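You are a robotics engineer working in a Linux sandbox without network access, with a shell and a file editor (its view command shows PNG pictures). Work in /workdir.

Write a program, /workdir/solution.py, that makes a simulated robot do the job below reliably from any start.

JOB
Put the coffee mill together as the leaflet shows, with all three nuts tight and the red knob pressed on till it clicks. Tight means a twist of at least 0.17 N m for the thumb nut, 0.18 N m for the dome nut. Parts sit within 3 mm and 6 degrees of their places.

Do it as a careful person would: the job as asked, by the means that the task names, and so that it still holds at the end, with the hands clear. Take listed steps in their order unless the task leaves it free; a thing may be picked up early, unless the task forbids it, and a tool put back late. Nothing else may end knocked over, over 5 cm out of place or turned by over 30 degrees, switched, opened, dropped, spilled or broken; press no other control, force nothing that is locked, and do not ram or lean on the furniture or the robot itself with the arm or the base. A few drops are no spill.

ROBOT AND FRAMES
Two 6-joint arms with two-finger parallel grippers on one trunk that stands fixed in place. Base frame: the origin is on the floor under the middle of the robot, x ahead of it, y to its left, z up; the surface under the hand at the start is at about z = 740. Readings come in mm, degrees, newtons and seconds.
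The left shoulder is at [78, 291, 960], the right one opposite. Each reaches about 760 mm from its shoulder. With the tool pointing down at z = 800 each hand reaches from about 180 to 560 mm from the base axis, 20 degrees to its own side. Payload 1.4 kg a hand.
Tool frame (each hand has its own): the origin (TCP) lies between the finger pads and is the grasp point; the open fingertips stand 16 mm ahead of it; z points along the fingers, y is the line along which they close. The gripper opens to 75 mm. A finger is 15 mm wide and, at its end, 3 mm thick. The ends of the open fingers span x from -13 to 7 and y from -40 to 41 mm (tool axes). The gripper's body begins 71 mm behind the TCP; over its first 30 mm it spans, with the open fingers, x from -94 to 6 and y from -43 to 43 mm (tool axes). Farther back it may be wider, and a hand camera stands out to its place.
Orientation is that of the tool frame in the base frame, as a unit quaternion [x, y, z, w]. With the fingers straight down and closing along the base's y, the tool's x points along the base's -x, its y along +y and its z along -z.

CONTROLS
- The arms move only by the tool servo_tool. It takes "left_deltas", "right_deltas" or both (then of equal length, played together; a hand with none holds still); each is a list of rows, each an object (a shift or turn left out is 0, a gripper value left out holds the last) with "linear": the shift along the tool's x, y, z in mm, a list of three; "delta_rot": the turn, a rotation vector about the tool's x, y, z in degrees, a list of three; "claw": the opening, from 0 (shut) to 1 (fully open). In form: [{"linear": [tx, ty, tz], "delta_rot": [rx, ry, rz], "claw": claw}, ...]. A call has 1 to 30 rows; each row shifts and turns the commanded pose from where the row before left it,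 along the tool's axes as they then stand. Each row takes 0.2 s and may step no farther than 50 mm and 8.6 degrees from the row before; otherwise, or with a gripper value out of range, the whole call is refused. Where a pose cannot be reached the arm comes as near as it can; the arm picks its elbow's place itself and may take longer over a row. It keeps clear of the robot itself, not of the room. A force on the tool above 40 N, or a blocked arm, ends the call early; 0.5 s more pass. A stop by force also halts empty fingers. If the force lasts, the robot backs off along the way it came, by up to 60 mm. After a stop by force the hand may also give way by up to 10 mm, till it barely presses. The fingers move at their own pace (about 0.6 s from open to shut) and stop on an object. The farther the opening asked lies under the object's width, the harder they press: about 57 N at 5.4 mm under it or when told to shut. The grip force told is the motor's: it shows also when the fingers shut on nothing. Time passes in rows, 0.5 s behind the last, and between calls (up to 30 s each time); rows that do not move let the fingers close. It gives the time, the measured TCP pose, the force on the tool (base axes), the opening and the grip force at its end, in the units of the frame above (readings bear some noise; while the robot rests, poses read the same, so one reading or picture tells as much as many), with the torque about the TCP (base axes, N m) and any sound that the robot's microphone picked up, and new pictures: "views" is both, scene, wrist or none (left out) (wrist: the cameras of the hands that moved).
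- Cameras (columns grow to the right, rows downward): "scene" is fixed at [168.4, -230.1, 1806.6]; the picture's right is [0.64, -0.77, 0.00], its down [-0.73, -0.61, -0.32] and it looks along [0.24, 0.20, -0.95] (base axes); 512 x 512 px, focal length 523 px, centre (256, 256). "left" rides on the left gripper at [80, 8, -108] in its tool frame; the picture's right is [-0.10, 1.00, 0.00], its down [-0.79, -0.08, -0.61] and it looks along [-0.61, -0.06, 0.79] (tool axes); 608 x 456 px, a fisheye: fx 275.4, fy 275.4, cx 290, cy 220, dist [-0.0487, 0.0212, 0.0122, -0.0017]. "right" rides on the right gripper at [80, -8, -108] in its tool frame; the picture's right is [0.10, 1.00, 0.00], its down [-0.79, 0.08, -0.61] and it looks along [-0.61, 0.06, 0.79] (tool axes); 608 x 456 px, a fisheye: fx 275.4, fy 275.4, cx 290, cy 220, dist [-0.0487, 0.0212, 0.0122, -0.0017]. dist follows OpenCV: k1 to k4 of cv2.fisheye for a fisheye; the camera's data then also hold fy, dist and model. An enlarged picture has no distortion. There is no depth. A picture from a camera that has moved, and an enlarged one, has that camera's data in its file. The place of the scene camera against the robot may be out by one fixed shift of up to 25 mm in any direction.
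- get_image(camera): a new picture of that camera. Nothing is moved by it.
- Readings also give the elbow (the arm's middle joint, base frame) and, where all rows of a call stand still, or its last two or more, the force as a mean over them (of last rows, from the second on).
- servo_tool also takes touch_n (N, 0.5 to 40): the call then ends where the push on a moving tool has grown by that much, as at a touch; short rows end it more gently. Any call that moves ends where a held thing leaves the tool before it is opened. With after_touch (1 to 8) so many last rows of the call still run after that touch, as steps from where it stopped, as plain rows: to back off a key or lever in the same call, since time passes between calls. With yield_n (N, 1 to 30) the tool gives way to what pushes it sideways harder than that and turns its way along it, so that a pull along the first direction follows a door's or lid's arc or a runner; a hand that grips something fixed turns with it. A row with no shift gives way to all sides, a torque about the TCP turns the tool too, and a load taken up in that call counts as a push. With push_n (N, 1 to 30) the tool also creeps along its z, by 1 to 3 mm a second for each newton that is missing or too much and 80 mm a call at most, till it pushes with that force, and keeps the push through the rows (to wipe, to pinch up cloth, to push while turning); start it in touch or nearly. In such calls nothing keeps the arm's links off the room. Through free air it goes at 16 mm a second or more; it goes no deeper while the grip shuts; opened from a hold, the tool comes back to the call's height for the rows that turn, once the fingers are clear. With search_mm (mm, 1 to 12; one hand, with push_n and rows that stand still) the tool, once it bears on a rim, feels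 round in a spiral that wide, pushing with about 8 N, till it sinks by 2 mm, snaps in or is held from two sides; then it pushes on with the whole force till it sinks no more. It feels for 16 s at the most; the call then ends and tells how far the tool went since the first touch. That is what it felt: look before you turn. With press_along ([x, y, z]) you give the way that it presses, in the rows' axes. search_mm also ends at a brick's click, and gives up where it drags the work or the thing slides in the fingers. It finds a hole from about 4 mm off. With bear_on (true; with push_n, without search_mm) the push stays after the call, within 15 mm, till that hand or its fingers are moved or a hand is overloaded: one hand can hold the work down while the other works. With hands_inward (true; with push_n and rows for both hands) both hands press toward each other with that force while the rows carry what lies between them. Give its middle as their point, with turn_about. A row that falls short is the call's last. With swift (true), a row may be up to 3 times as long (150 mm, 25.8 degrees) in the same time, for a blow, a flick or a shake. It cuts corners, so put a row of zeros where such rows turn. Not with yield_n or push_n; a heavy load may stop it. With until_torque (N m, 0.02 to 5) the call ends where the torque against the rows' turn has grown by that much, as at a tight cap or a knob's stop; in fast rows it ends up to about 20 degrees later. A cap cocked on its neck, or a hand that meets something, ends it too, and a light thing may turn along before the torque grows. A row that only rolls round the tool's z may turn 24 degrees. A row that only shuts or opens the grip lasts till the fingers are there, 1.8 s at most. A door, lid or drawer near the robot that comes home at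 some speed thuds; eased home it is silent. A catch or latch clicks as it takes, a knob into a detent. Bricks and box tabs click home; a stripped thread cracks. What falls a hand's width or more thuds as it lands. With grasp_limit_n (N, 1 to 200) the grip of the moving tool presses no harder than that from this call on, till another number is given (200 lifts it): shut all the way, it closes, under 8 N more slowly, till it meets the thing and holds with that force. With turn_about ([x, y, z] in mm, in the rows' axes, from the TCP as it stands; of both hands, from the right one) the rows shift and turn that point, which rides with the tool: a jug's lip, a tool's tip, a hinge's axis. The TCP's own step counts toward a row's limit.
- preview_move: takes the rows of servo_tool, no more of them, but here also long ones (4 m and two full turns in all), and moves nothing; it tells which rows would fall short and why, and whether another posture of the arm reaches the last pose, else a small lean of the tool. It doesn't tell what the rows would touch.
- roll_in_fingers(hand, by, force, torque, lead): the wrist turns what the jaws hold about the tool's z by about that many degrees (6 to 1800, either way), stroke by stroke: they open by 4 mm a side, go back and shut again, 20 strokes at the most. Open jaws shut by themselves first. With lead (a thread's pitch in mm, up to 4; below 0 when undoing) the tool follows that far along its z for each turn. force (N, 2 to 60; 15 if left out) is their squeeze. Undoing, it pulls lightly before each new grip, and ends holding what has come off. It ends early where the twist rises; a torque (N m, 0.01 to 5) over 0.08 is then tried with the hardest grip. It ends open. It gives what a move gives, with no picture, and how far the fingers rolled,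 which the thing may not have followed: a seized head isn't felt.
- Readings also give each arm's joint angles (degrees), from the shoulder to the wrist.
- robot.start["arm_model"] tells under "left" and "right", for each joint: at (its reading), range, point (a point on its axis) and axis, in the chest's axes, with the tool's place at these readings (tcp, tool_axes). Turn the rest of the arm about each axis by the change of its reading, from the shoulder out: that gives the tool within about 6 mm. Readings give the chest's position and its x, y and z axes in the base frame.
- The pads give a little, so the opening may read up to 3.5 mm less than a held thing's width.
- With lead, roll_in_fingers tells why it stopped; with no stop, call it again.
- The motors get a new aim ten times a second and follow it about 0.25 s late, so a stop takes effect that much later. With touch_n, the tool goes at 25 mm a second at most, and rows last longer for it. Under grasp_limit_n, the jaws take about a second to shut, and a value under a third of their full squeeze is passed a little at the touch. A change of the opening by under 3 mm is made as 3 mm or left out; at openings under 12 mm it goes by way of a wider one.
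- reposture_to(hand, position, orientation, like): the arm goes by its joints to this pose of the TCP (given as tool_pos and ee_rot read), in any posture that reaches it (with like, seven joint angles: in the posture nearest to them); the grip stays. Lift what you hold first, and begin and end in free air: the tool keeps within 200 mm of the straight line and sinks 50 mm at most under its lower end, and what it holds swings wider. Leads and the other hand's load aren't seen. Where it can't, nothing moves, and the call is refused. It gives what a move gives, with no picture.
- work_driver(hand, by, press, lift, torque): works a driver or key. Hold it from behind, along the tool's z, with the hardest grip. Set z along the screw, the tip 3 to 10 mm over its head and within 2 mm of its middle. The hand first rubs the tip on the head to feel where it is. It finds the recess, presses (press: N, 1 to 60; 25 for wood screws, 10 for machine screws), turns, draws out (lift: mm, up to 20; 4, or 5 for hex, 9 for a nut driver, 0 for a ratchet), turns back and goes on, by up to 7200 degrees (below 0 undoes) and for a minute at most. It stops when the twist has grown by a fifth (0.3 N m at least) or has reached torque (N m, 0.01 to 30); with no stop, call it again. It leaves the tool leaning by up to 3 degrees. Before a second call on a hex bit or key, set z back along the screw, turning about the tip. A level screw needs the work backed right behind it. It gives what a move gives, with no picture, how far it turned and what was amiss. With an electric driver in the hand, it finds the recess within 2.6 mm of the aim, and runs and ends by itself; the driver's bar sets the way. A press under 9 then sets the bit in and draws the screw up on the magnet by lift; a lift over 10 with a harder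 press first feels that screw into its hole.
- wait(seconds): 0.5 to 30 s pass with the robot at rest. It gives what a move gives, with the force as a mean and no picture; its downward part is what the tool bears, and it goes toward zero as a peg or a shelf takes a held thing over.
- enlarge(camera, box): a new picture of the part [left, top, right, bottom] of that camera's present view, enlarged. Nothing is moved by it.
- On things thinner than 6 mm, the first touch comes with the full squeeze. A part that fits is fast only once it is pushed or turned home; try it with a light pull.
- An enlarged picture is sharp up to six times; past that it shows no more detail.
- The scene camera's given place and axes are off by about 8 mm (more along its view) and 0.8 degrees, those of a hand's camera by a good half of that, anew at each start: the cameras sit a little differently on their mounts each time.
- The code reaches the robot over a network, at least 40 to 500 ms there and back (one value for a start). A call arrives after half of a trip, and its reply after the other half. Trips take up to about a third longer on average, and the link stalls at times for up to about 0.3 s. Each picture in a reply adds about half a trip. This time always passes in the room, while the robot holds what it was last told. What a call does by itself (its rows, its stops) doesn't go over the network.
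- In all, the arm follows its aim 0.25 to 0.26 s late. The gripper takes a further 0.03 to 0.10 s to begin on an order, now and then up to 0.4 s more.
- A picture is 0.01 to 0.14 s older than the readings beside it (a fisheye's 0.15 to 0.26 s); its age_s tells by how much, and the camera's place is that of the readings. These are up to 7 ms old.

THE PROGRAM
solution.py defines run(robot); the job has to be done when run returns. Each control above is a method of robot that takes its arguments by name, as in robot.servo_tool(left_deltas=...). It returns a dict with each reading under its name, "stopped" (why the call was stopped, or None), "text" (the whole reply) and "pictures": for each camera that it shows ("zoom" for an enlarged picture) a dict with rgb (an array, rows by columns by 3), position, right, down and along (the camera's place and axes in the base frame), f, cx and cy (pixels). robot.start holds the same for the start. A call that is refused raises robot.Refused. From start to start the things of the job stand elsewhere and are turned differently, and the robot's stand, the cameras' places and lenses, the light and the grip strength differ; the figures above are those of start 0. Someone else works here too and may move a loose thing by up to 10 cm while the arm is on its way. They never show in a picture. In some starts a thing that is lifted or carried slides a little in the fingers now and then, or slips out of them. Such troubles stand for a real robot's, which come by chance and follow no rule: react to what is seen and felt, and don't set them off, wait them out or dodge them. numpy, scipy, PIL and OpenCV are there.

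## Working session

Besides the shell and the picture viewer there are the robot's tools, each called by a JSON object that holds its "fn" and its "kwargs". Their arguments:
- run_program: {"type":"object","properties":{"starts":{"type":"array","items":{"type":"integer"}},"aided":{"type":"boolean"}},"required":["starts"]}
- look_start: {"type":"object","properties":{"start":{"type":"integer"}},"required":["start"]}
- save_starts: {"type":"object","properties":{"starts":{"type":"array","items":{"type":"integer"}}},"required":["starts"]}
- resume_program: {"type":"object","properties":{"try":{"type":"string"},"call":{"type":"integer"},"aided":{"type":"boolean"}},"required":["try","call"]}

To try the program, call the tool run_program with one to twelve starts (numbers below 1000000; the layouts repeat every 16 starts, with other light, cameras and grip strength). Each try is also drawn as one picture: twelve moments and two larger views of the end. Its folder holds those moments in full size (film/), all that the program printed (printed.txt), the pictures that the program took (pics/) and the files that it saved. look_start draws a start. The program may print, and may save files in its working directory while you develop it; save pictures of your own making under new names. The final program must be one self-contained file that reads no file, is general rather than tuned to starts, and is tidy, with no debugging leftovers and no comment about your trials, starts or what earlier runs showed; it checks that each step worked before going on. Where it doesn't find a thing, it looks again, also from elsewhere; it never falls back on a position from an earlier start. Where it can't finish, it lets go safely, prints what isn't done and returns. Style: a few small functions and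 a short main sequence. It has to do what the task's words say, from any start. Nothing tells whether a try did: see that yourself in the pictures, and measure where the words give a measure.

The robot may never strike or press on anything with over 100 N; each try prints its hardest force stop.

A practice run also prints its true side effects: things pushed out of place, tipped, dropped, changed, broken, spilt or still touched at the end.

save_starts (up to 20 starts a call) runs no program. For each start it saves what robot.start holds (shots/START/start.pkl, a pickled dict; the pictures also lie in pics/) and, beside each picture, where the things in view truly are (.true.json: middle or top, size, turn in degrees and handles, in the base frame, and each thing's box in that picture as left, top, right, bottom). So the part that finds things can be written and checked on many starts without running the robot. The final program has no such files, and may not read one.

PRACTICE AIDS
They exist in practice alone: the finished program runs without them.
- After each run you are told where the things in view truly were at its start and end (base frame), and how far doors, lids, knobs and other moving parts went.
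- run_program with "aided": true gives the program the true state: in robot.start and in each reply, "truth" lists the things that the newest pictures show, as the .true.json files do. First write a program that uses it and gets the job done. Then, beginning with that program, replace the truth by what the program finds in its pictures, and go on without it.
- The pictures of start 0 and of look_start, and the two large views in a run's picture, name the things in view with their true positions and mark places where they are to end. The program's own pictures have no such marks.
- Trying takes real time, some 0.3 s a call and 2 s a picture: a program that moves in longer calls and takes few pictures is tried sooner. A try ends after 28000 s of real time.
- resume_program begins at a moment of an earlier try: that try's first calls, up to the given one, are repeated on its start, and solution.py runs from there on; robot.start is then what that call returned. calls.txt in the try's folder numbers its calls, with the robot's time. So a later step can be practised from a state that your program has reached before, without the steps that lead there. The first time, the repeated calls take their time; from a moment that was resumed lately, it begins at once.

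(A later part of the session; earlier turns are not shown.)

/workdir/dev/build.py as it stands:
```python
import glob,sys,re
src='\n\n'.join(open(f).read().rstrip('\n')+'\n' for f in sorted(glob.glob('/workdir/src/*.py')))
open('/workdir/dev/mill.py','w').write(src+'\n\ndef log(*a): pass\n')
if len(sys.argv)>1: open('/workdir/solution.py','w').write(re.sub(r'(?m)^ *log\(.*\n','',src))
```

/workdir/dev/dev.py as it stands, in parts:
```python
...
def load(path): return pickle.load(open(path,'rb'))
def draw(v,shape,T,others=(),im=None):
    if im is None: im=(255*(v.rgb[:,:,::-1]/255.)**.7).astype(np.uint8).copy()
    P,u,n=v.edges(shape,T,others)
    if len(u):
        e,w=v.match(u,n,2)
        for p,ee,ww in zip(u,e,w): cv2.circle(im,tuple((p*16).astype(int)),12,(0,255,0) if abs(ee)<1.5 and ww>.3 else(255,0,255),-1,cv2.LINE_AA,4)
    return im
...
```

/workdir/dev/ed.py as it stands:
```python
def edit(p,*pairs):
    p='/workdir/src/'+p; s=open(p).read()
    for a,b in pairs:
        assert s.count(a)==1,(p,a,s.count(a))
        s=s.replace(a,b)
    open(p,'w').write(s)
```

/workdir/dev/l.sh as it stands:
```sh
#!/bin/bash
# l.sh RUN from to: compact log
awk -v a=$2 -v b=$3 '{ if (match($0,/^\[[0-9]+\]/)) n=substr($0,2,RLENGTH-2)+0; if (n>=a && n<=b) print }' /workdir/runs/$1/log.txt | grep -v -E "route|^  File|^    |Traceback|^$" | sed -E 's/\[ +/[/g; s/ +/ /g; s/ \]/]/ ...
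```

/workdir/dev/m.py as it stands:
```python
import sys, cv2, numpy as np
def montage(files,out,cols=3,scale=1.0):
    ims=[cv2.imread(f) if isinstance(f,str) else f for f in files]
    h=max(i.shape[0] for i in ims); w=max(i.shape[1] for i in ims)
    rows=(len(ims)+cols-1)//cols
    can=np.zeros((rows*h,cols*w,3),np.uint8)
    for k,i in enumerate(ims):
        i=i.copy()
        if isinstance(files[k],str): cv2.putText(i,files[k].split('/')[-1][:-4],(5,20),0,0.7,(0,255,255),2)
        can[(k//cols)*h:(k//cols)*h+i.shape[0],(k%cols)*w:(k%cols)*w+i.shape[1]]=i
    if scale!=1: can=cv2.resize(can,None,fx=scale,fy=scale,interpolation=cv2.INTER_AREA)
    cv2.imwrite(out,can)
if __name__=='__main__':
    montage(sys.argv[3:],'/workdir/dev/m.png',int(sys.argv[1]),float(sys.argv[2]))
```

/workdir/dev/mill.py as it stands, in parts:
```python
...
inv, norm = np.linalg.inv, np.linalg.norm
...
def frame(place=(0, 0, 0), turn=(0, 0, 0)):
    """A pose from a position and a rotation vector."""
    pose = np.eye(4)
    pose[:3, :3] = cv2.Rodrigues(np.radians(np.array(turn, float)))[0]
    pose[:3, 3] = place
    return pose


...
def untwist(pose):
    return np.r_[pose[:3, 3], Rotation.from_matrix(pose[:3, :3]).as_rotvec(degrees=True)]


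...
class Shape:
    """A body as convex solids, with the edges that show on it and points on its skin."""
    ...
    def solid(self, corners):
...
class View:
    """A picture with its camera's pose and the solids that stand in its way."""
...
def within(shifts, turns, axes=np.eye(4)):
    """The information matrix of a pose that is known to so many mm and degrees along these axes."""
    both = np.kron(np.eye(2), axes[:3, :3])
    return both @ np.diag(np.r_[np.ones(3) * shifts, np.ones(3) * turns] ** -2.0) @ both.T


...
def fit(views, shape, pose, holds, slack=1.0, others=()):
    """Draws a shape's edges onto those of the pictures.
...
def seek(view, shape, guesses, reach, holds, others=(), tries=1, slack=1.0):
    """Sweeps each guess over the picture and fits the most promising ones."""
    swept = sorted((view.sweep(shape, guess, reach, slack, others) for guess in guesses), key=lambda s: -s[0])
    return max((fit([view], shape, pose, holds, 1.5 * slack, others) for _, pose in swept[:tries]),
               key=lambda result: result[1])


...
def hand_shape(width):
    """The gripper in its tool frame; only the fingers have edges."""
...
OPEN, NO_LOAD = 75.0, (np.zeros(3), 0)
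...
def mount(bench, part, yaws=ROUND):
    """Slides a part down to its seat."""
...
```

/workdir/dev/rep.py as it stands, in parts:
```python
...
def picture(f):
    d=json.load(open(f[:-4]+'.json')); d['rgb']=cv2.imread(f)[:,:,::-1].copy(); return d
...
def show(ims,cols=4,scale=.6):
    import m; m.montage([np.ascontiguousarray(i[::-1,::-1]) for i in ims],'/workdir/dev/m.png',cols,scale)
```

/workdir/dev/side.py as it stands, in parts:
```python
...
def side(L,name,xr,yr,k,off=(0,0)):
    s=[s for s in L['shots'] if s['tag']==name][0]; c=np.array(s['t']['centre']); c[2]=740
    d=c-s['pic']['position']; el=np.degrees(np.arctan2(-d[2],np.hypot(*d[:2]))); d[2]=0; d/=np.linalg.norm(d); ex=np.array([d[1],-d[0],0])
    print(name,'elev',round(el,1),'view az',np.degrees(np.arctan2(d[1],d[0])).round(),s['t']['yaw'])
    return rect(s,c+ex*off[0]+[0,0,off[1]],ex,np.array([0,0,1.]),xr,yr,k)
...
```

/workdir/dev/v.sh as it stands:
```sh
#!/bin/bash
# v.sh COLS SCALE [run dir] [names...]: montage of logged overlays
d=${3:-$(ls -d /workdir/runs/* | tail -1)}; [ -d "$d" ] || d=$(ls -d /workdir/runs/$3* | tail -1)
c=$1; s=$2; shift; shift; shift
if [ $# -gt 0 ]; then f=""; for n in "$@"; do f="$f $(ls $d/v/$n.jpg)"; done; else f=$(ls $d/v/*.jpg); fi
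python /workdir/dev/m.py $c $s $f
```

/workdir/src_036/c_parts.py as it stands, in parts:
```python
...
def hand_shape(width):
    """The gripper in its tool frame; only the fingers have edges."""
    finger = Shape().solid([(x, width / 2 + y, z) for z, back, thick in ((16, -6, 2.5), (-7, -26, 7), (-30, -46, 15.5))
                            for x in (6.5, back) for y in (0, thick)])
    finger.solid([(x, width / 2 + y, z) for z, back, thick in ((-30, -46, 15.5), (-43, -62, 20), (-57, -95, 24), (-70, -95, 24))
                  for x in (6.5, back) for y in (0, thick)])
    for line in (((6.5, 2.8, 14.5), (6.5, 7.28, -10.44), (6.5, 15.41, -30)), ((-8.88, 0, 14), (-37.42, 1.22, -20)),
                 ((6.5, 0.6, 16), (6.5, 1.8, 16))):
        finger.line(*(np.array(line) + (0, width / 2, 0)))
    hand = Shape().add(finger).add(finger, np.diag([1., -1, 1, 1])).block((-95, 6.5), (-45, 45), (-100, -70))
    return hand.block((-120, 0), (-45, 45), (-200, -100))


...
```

```bash
cd /workdir/dev; W=160 ./l.sh 036_start17 0 200 | grep -v sighting | cut -c1-160 | awk 'NR<=200' | grep -v "inspected" | head -60; grep -c inspected ../runs/036_start17/log.txt
```

```text
[52] surroundings [200 -247.5 792.5 400] [597.5 85] -2.67
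[54] block 0.97 [534.38 -72.47 752.22] 0.44
[56] knob 0.8 [484.4 -207.14 752.31] 77.94
[58] collar 0.82 [547.44 -199.73 745.2] 0.3
[62] thumb nut 0.74 [396.55 -154.25 747.45] 0.02
[64] thumb nut 0.91 [475.68 14.13 747.13] 0.17
[68] bush 0.64 [350.14 -76.51 753.01] 0.23
[70] crank 0.95 [319.85 -207.95 754] 0.19
[77] drawer 0.87 [325.3 314.71 762.74] 0.1
[79] lid 0.89 [578.31 350.57 747.43] 0.21
[81] hopper 0.91 [459.84 212.1 760.82] 0.34
[83] spindle 0.87 [544.75 122.26 795.81] 0.2
[85] ring burr 0.85 [538.92 230.19 750.83] 0.18
== checkpoint 0 163
missing {'dome nut'}
[163] stand [315.39 77.69] -20.74 False []
[163] skim left 1 0.0 [0 -44.3 108] [315.39 77.69] -20.74
[167] refit mill #19 0.89 d[-1.4 1.4 0.1 0.2 0.4 0.4] at [316.7 119.7 740.1] lean 0.4
[171] refit mill #20 0.91 d[0.2 -0.1 0.1 -0.1 -0 -0] at [316.5 119.4 740.2] lean 0.3
[173] shut case 0.0 [0.34 -0.41 -0.45 0.08 0.19 0.11]
Held up: the case was missed by the fingers.
[174] !! the case was missed by the fingers <assemble insert_drawer stand_case skim take>
[181] case case #21 0.93 d[1.8 -2 -0.3 0.1 0.4 -0.3] at [314.8 117.7 739.7] lean 0.4
63
```

View /workdir/runs/036_start17/film.png

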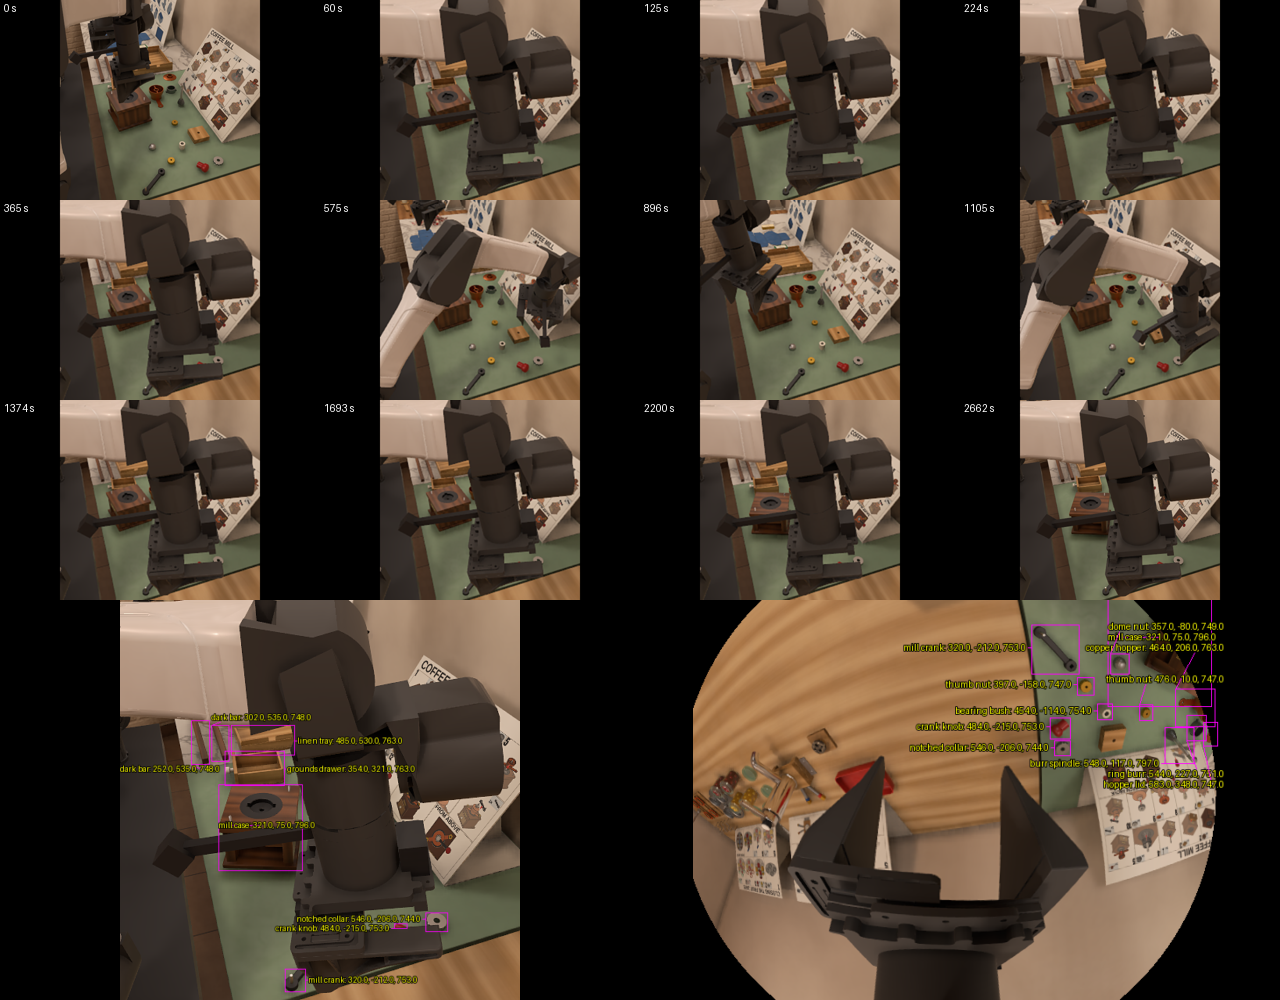

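```bash
cd /workdir/dev; cat > t_f.py <<'E'
from dev import *
import glob
for d in sorted(glob.glob('/workdir/runs/03[46]_start*')):
    if not os.path.exists(d+'/0.pkl'): continue
    n,b=load(d+'/0.pkl')
    print(d[-11:],*[np.round(untwist(a.mount@a.fingers),1) for a in b.arms],*[np.round(a.errors[24:27],1) for a in b.arms])
E
python t_f.py; ./v.sh 3 0.7 036_start17 019 020 021
```

```text
034_start16 [ 1.  -0.2 -2.2 -0.  -0.   0. ] [-0.8 -1.5 -5.3 -0.1 -0.   0. ] [ 0.3  2.5 -1.2] [ 1.  -1.1  1. ]
034_start18 [ 0.2 -4.9 -5.3 -0.   0.   0. ] [ 2.   4.9 -7.2  0.1 -0.  -0. ] [ 4.3 -1.3  1.4] [-4.2 -0.6  3.4]
034_start19 [-1.7 -3.2 -6.6  0.  -0.  -0. ] [-1.   3.2  1.5 -0.  -0.   0. ] [ 1.7 -1.5  0. ] [-3.5  2.7 -4.8]
034_start21 [ 6.4  0.9 -3.4  0.   0.  -0. ] [ 4.7 -1.4 -9.7  0.1 -0.  -0. ] [-0.5  3.1  3.6] [1.3 0.5 7.3]
034_start25 [ 2.3 -0.6 -5.4  0.  -0.  -0. ] [-7.9  2.5  3.3 -0.1 -0.   0. ] [ 0.  -1.2  3.4] [ -0.8  -1.8 -10. ]
034_start26 [-3.7  0.   0.6 -0.   0.   0. ] [ 1.1  0.7 -1.6  0.  -0.1 -0. ] [-0.3 -0.4 -5.9] [-1.   1.2 -1.2]
034_start28 [ 2.6  0.1 -8.7 -0.  -0.   0. ] [ 5.7  2.  -5.1 -0.  -0.   0. ] [-1.1 -1.8  6.8] [-1.8  1.   6.6]
034_start30 [ 1.6  3.2 -2.8  0.1 -0.  -0. ] [ 4.7 -2.1 -1.9  0.1  0.  -0. ] [-2.9  0.6  2.6] [1.3 4.1 2.9]
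036_start17 [ 0.  0. -0. -0. -0. -0.] [ 1.4 -1.   0.2  0.1 -0.  -0.1] [ 5.6 -6.4  4.8] [ 0.1  1.3 -0.2]
036_start20 [-2.4 -1.9 -0.3  0.1 -0.  -0. ] [-3.8 -2.   3.1  0.   0.  -0. ] [ 1.5 -0.4 -4.6] [ 2.1 -0.8 -6.4]
036_start22 [  1.7  -2.3 -10.4  -0.    0.    0. ] [-2.  -3.5  5.3 -0.  -0.   0. ] [ 0.1 -3.5  2.6] [ 2.6  2.4 -6.9]
036_start23 [-7.1 -1.7  4.7 -0.1  0.   0. ] [-2.3 -4.5 -2.2  0.  -0.  -0. ] [  1.3  -1.3 -10.7] [ 3.8 -1.5 -1.9]
036_start24 [ 4.3  0.3 -2.2  0.  -0.  -0. ] [-0.8 -4.5 -5.4 -0.  -0.   0. ] [0.3 2.6 2.2] [ 3.8 -1.7  1.7]
036_start27 [ 1.4 -3.9 -6.6 -0.1 -0.   0. ] [ 1.2  1.  -2.2  0.1  0.  -0. ] [ 3.8 -1.6  5.1] [-1.3 -0.9  0.4]
036_start29 [  2.4  -1.7 -13.3   0.   -0.   -0. ] [ 1.2  0.9 -5.3 -0.  -0.   0. ] [ 4.  -3.5  2.2] [-1.   0.7  3.3]
036_start31 [-4.   0.9 -1.4 -0.1  0.   0. ] [ 1.7 -4.3 -2.3  0.1 -0.  -0. ] [-1.4 -2.2 -3.4] [4.2 1.1 0.1]
036_start35 [ 0.  0. -0.  0. -0. -0.] [-6.1  1.   4.5 -0.  -0.  -0. ] [-3.4 -2.8 -1.2] [-0.4  0.2 -8.8]
036_start46 [-4.9  0.9  0.1 -0.1 -0.   0. ] [-3.1  0.9 -3.6  0.1 -0.  -0. ] [-0.7 -1.7 -6.1] [-1.3 -0.6 -1.9]
```

View /workdir/dev/m.png

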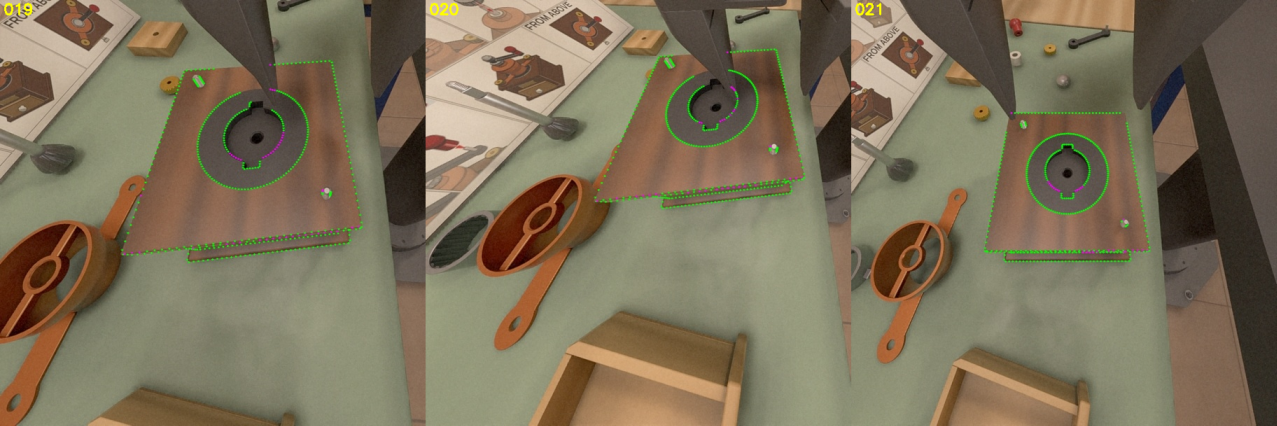

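```bash
cd /workdir/dev; cat > t_f2.py <<'E'
from rep import *
ims=[]
for run in ('036_start17','036_start35','036_start22','036_start29','036_start46','036_start20'):
    n,b=load(f'/workdir/runs/{run}/0.pkl'); a=b.arms[0]
    f=glob.glob(f'/workdir/runs/{run}/pics/000*left.png')
    p=picture(f[0]); view,hand=View(p,a.mount),hand_shape(OPEN)
    guesses=[frame(a.mount[:3,2]*d) for d in range(-12,13,2)]
    pose,found,_=seek(view,hand,guesses,10,within(5,.3),tries=4,slack=.7)
    print(run,found,untwist(pose))
    im=draw(view,hand,pose); ims.append(cv2.resize(im[190:456,100:480],None,fx=1.5,fy=1.5,interpolation=cv2.INTER_CUBIC))
show(ims,3,1)
E
ls ../runs/036_start17/pics | head -4; python t_f2.py
```

```text
000_left.json
000_left.png
000_right.json
000_right.png
036_start17 0.2767393383349006 [ 1.82 -6.02 -8.77 -0.   -0.01  0.  ]
036_start35 0.26974527388440644 [  4.8    2.25 -16.39   0.01   0.01  -0.  ]
036_start22 0.6268543604745828 [  1.67  -2.31 -10.36  -0.01   0.01   0.  ]
036_start29 0.5762887612014199 [  2.41  -1.72 -13.35   0.    -0.02  -0.  ]
036_start46 0.9643295298083107 [-4.94  0.85  0.09 -0.06 -0.02  0.03]
036_start20 0.9378416172911225 [-2.43 -1.91 -0.34  0.08 -0.04 -0.04]
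```

View /workdir/dev/m.png

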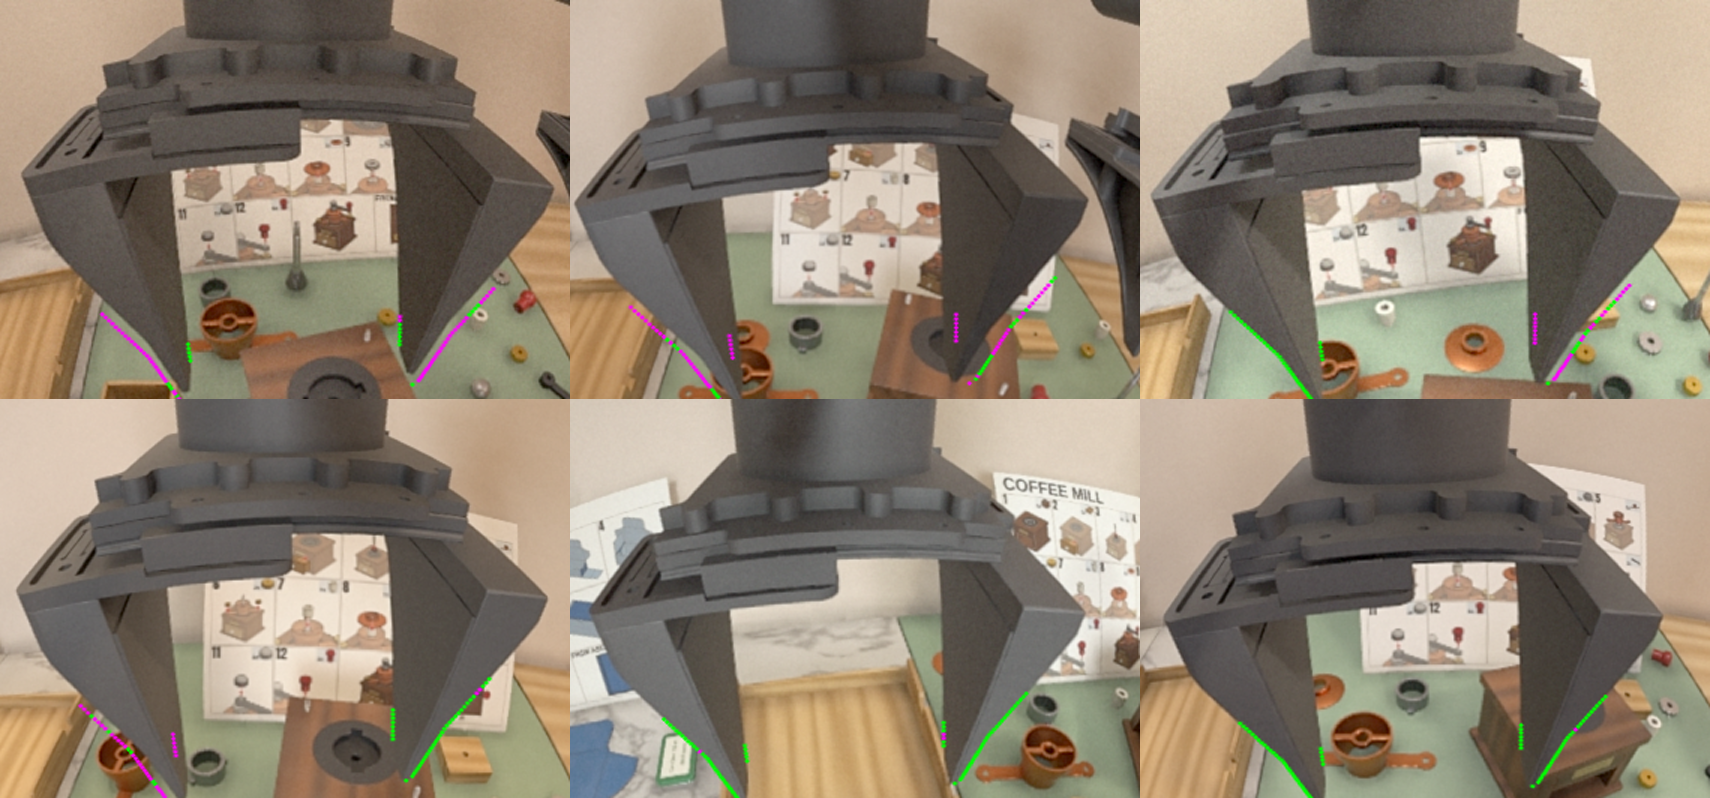

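```bash
cd /workdir/dev; python - <<'E'
from ed import edit
edit('c_parts.py',
('''    finger = Shape().solid([(x, width / 2 + y, z) for z, back, thick in ((16, -6, 2.5), (-7, -26, 7), (-30, -46, 15.5))
                            for x in (6.5, back) for y in (0, thick)])
''','''    finger = Shape().solid([(x, width / 2 + y, z) for z, back, thick in ((16, -6, 2.5), (-7, -26, 7), (-30, -46, 15.5))
                            for x in (6.5, back) for y in ((6.5 - x) / 30, thick)])
'''))
E
python build.py; cat > t_f3.py <<'E'
from rep import *
ims=[]
hand=hand_shape(OPEN)
for run in sorted(glob.glob('/workdir/runs/03[46]_start*')):
  if not os.path.exists(run+'/0.pkl'): continue
  n,b=load(run+'/0.pkl')
  for a in b.arms:
    fs=sorted(glob.glob(f'{run}/pics/*_{a.side}.png'),key=lambda f:int(os.path.basename(f).split('_')[0]))[:6]
    V=[View(picture(f),a.mount) for f in fs]
    guesses=[frame(a.mount[:3,2]*d) for d in range(-14,15,2)]
    t=time.time(); R=[seek(v,hand,guesses,12,within(5,.3),tries=15,slack=.7) for v in V]; t=(time.time()-t)/len(V)
    best=max((fit(V,hand,r[0],within(5,.3),1) for r in R),key=lambda r:r[1])
    print(run[-11:],a.side[0],'%.2f'%best[1],np.round(untwist(best[0])[:3],1),'old',np.round(untwist(a.mount@a.fingers)[:3]-untwist(best[0])[:3],1),' '.join('%.2f/%.1f'%(r[1],norm(r[0][:3,3]-best[0][:3,3])) for r in R),'%.1fs'%t)
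    if run[-2:] in('17','35','22') and a.side=='left': ims+=[cv2.resize(draw(v,hand,best[0])[150:456,100:480],None,fx=1.2,fy=1.2,interpolation=cv2.INTER_CUBIC) for v in V[:3]]
show(ims,3,1)
E
python t_f3.py
```

```text
034_start16 l 0.97 [ 0.8 -0.  -2.3] old [ 0.1 -0.1  0.1] 0.93/0.2 0.98/0.2 0.99/0.1 0.99/0.4 0.98/0.5 0.99/0.3 0.2s
034_start16 r 0.97 [-0.8 -1.4 -5.3] old [ 0.  -0.1 -0.1] 0.97/0.1 0.98/0.1 0.97/0.1 0.98/0.1 0.93/0.2 0.97/0.1 0.2s
034_start18 l 0.98 [-0.2 -4.9 -4.4] old [ 0.3  0.  -0.9] 0.97/0.1 0.98/0.1 0.99/0.1 0.98/0.2 0.98/0.1 0.98/0.1 0.2s
034_start18 r 0.94 [ 1.8  4.8 -6.8] old [ 0.2  0.1 -0.4] 0.95/0.1 0.95/0.0 0.97/0.4 0.97/0.2 0.88/0.8 0.96/0.5 0.2s
034_start19 l 0.96 [-2.1 -3.2 -5.3] old [ 0.5  0.  -1.2] 0.95/0.1 0.98/0.2 0.99/0.4 0.98/0.5 0.93/0.2 0.97/0.1 0.2s
034_start19 r 0.93 [-1.2  3.2  1.6] old [ 0.2  0.1 -0.1] 0.94/0.4 0.99/0.2 0.97/0.1 0.97/0.1 0.93/1.2 0.85/0.2 0.2s
034_start21 l 0.97 [ 6.2  0.9 -3. ] old [ 0.2 -0.  -0.4] 0.96/0.2 0.92/0.3 0.98/0.2 0.98/0.5 0.98/0.3 0.99/0.2 0.2s
034_start21 r 0.97 [ 4.6 -1.5 -9.5] old [ 0.2  0.1 -0.2] 0.96/0.5 0.99/0.2 0.99/0.1 0.99/0.1 0.93/0.1 0.97/0.1 0.2s
034_start25 l 0.95 [ 2.  -0.4 -5.6] old [ 0.4 -0.2  0.3] 0.93/1.2 0.97/0.4 0.98/0.2 0.96/0.3 0.95/0.5 0.96/0.1 0.2s
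034_start25 r 0.99 [-8.1  2.5  3.6] old [ 0.1 -0.1 -0.4] 0.99/0.1 0.99/0.1 0.99/0.1 0.99/0.1 0.99/0.4 0.98/0.3 0.2s
034_start26 l 0.97 [-4.2  0.1  1.3] old [ 0.5 -0.  -0.7] 0.95/0.4 0.99/0.2 0.99/0.2 0.99/0.3 0.93/0.2 0.99/0.1 0.2s
034_start26 r 0.97 [ 0.9  0.7 -1.1] old [ 0.2  0.  -0.5] 0.98/0.3 0.95/0.1 0.98/0.2 0.96/0.1 0.97/0.5 0.97/0.2 0.2s
034_start28 l 0.95 [  2.6   0.4 -10.1] old [-0.  -0.3  1.4] 0.91/1.3 0.98/0.1 0.97/0.7 0.98/0.1 0.93/0.6 0.98/0.1 0.2s
034_start28 r 0.98 [ 5.6  2.  -4.7] old [ 0.1  0.  -0.3] 0.99/0.1 0.97/0.2 0.97/0.1 0.98/0.3 0.97/0.4 0.99/0.2 0.2s
034_start30 l 0.97 [ 2.   2.9 -4.6] old [-0.4  0.3  1.8] 0.90/0.3 0.94/0.3 0.93/0.4 0.94/0.2 0.96/0.3 0.93/0.3 0.2s
034_start30 r 0.97 [ 4.5 -2.3 -1.1] old [ 0.2  0.1 -0.8] 0.97/0.1 0.97/0.2 0.98/0.2 0.98/0.1 0.94/0.5 0.97/0.1 0.2s
036_start17 l 0.98 [ -1.6  -6.  -11.1] old [ 1.6  6.  11.1] 0.99/0.1 0.98/0.1 0.99/0.2 0.99/0.0 0.96/0.2 0.97/0.1 0.2s
036_start17 r 0.96 [ 1.4 -1.2  0. ] old [-0.   0.2  0.2] 0.97/0.3 0.95/0.3 0.95/0.4 0.95/0.3 0.90/0.5 0.92/0.1 0.2s
036_start20 l 0.98 [-2.9 -2.   0.7] old [ 0.4  0.1 -1. ] 0.95/0.4 0.99/0.4 0.98/0.1 0.98/0.2 0.99/0.1 0.96/0.2 0.2s
036_start20 r 0.99 [-3.8 -2.1  2.9] old [-0.   0.1  0.1] 0.98/0.0 0.99/0.2 0.99/0.0 0.98/0.1 0.99/0.3 0.99/0.3 0.2s
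036_start22 l 0.98 [-1.2 -1.  -7.3] old [ 2.9 -1.3 -3.1] 0.98/0.3 0.99/0.1 0.99/0.1 0.99/0.1 0.97/0.5 0.98/0.1 0.2s
036_start22 r 0.98 [-2.2 -3.4  6.1] old [ 0.1 -0.1 -0.8] 0.98/0.4 0.99/0.1 0.99/0.1 0.98/0.2 0.97/0.4 0.98/0.3 0.2s
036_start23 l 0.96 [-7.7 -1.5  5.5] old [ 0.6 -0.2 -0.9] 0.94/0.5 0.96/0.1 0.99/0.3 0.97/0.1 0.90/0.1 0.97/0.1 0.2s
036_start23 r 0.97 [-2.5 -4.7 -1.7] old [ 0.2  0.1 -0.4] 0.98/0.1 0.98/0.3 0.97/0.3 0.98/0.2 0.95/0.2 0.97/0.3 0.2s
036_start24 l 0.97 [ 4.1  0.4 -2.2] old [ 0.1 -0.   0.1] 0.95/0.4 0.98/0.3 0.98/0.2 0.98/0.1 0.96/0.2 0.98/0.1 0.2s
036_start24 r 0.98 [-0.9 -4.5 -5.1] old [ 0.1 -0.  -0.3] 0.97/0.1 0.97/0.0 0.99/0.0 0.99/0.1 0.97/0.2 0.98/0.5 0.2s
036_start27 l 0.97 [ 1.2 -3.8 -6.5] old [ 0.1 -0.1 -0. ] 0.92/0.6 0.98/0.2 0.97/0.2 0.98/0.3 0.98/0.2 0.96/0.2 0.2s
036_start27 r 0.96 [ 1.   0.9 -1.8] old [ 0.2  0.1 -0.3] 0.94/0.7 0.95/0.2 0.99/0.3 0.96/0.1 0.97/0.3 0.95/0.1 0.2s
036_start29 l 0.97 [-1.2 -4.  -7.9] old [ 3.6  2.3 -5.4] 0.94/0.3 0.99/0.1 0.99/0.1 0.99/0.1 0.96/0.1 0.99/0.1 0.2s
036_start29 r 0.97 [ 1.   0.8 -5.3] old [0.1 0.1 0. ] 0.98/0.2 0.99/0.2 0.98/0.2 0.98/0.1 0.94/0.2 0.97/0.1 0.2s
036_start31 l 0.97 [-4.2  1.  -1.1] old [ 0.2 -0.1 -0.3] 0.95/0.5 0.98/0.1 0.99/0.1 0.98/0.1 0.97/0.1 0.98/0.3 0.2s
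036_start31 r 0.96 [ 1.6 -4.5 -2.2] old [ 0.1  0.2 -0. ] 0.98/0.1 0.98/0.2 0.97/0.3 0.98/0.5 0.87/0.4 0.95/0.5 0.2s
036_start35 l 0.97 [-4.1  2.7 -4.5] old [ 4.1 -2.7  4.5] 0.96/0.5 0.97/0.1 0.99/0.1 0.96/0.2 0.93/0.2 0.98/0.1 0.2s
036_start35 r 0.97 [-6.2  1.   4.1] old [0.1 0.  0.3] 0.99/0.2 0.99/0.2 0.99/0.1 0.99/0.3 0.93/0.4 0.97/0.3 0.2s
036_start46 l 0.98 [-5.2  0.9  0.4] old [ 0.2 -0.1 -0.3] 0.97/0.3 0.99/0.1 0.99/0.1 0.99/0.1 0.94/0.3 0.96/0.1 0.2s
036_start46 r 0.96 [-3.4  0.7 -2.9] old [ 0.3  0.1 -0.7] 0.96/0.3 0.98/0.2 0.96/0.2 0.97/0.1 0.88/0.7 0.95/0.2 0.2s
```

View /workdir/dev/m.png

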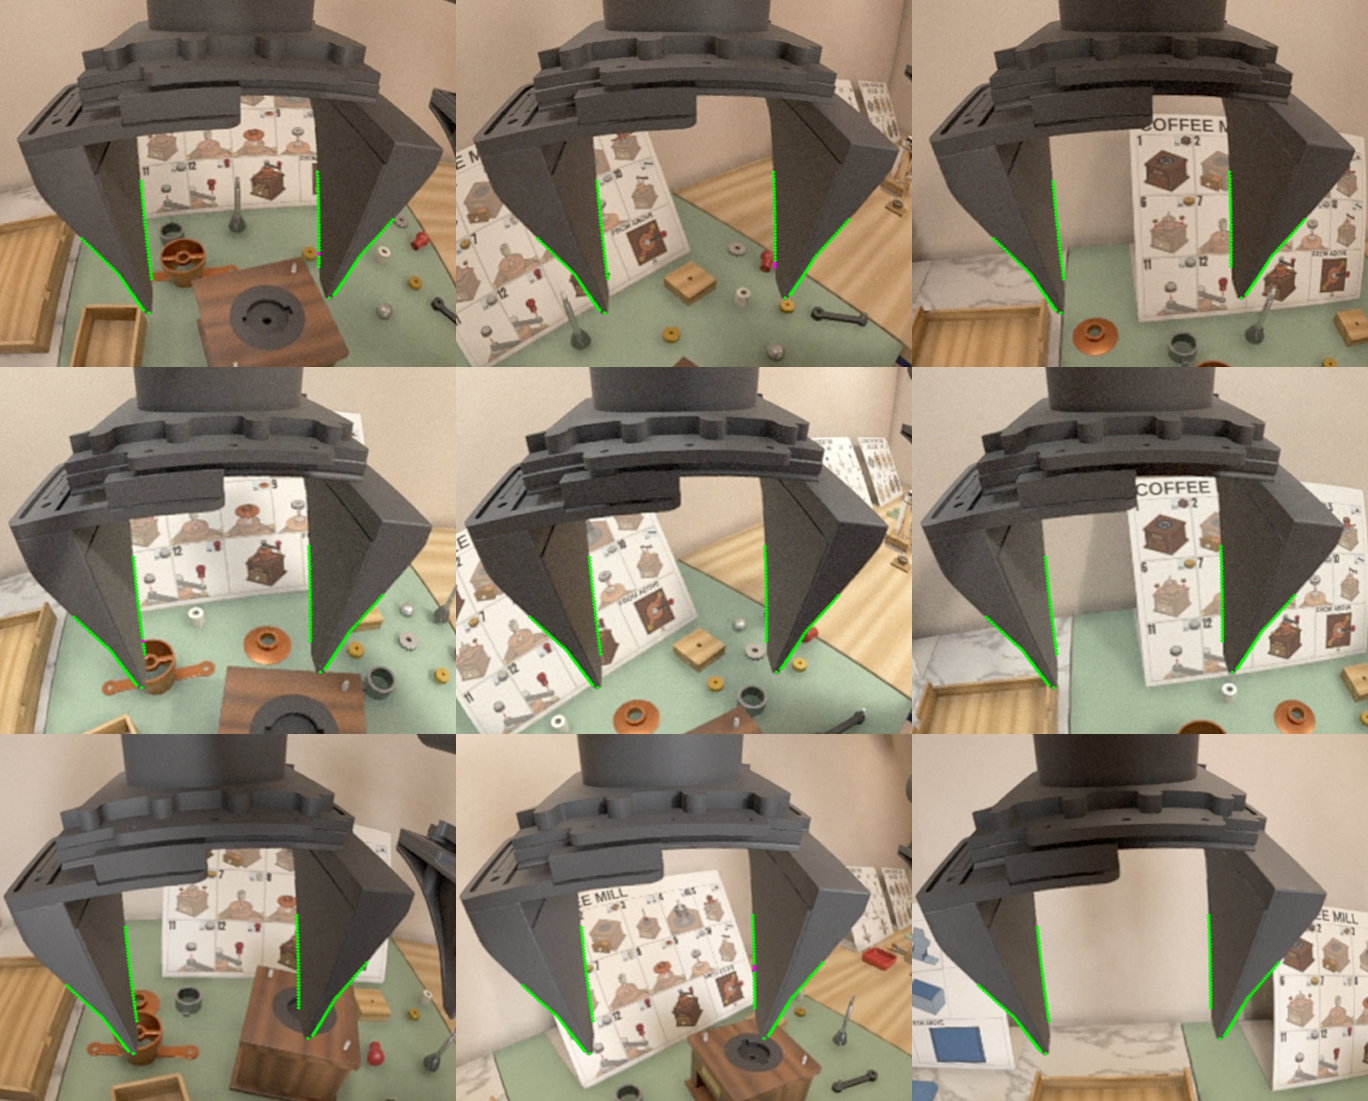

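```bash
cd /workdir; wc -l src/*.py; ls; ls dev; ls runs | tail -30
```

```text
   162 src/a_geometry.py
   281 src/b_vision.py
    99 src/c_parts.py
   209 src/d_arm.py
    60 src/e_calibration.py
   181 src/f_world.py
    72 src/g_survey.py
   210 src/h_finding.py
   317 src/i_handling.py
   210 src/j_fitting.py
   165 src/k_screwing.py
   187 src/l_case.py
   177 src/m_crank.py
   134 src/z_main.py
  2464 total
dev
pics
runs
shots
solution.py
src
src_030
src_034
src_036
src_bak1
start0
__pycache__
armerr.py
build.py
cal.pkl
cal0.pkl
cal12.pkl
cal14.pkl
calfit.py
casefit.py
casefits.pkl
casefits2.pkl
dev.py
dimfit.py
ed.py
exp_steps.py
j.py
kin.py
l.sh
lay.py
leaf.png
leaf.py
lib0.py
m.png
m.py
m1.png
m1.txt
m2.txt
mill.py
mock.py
mock0.txt
mock1.txt
mosaic.png
parts.png
parts0.py
parts1.py
r.sh
rect.py
rep.py
sh.py
sheet.py
sheet0.png
sheet1.png
side.py
t.py
t2.py
t3.py
t4.py
t_drawer.py
t_f.py
t_f2.py
t_f3.py
t_route.py
v.sh
vis0.py
zo.py
030_start1
030_start11
030_start13
030_start2
030_start5
030_start6
030_start8
031_start2
032_start1
033_start1
034_start16
034_start18
034_start19
034_start21
034_start25
034_start26
034_start28
034_start30
035_start0
035_start9
036_start17
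036_start20
036_start22
036_start23
036_start24
036_start27
036_start29
036_start31
036_start35
036_start46
```

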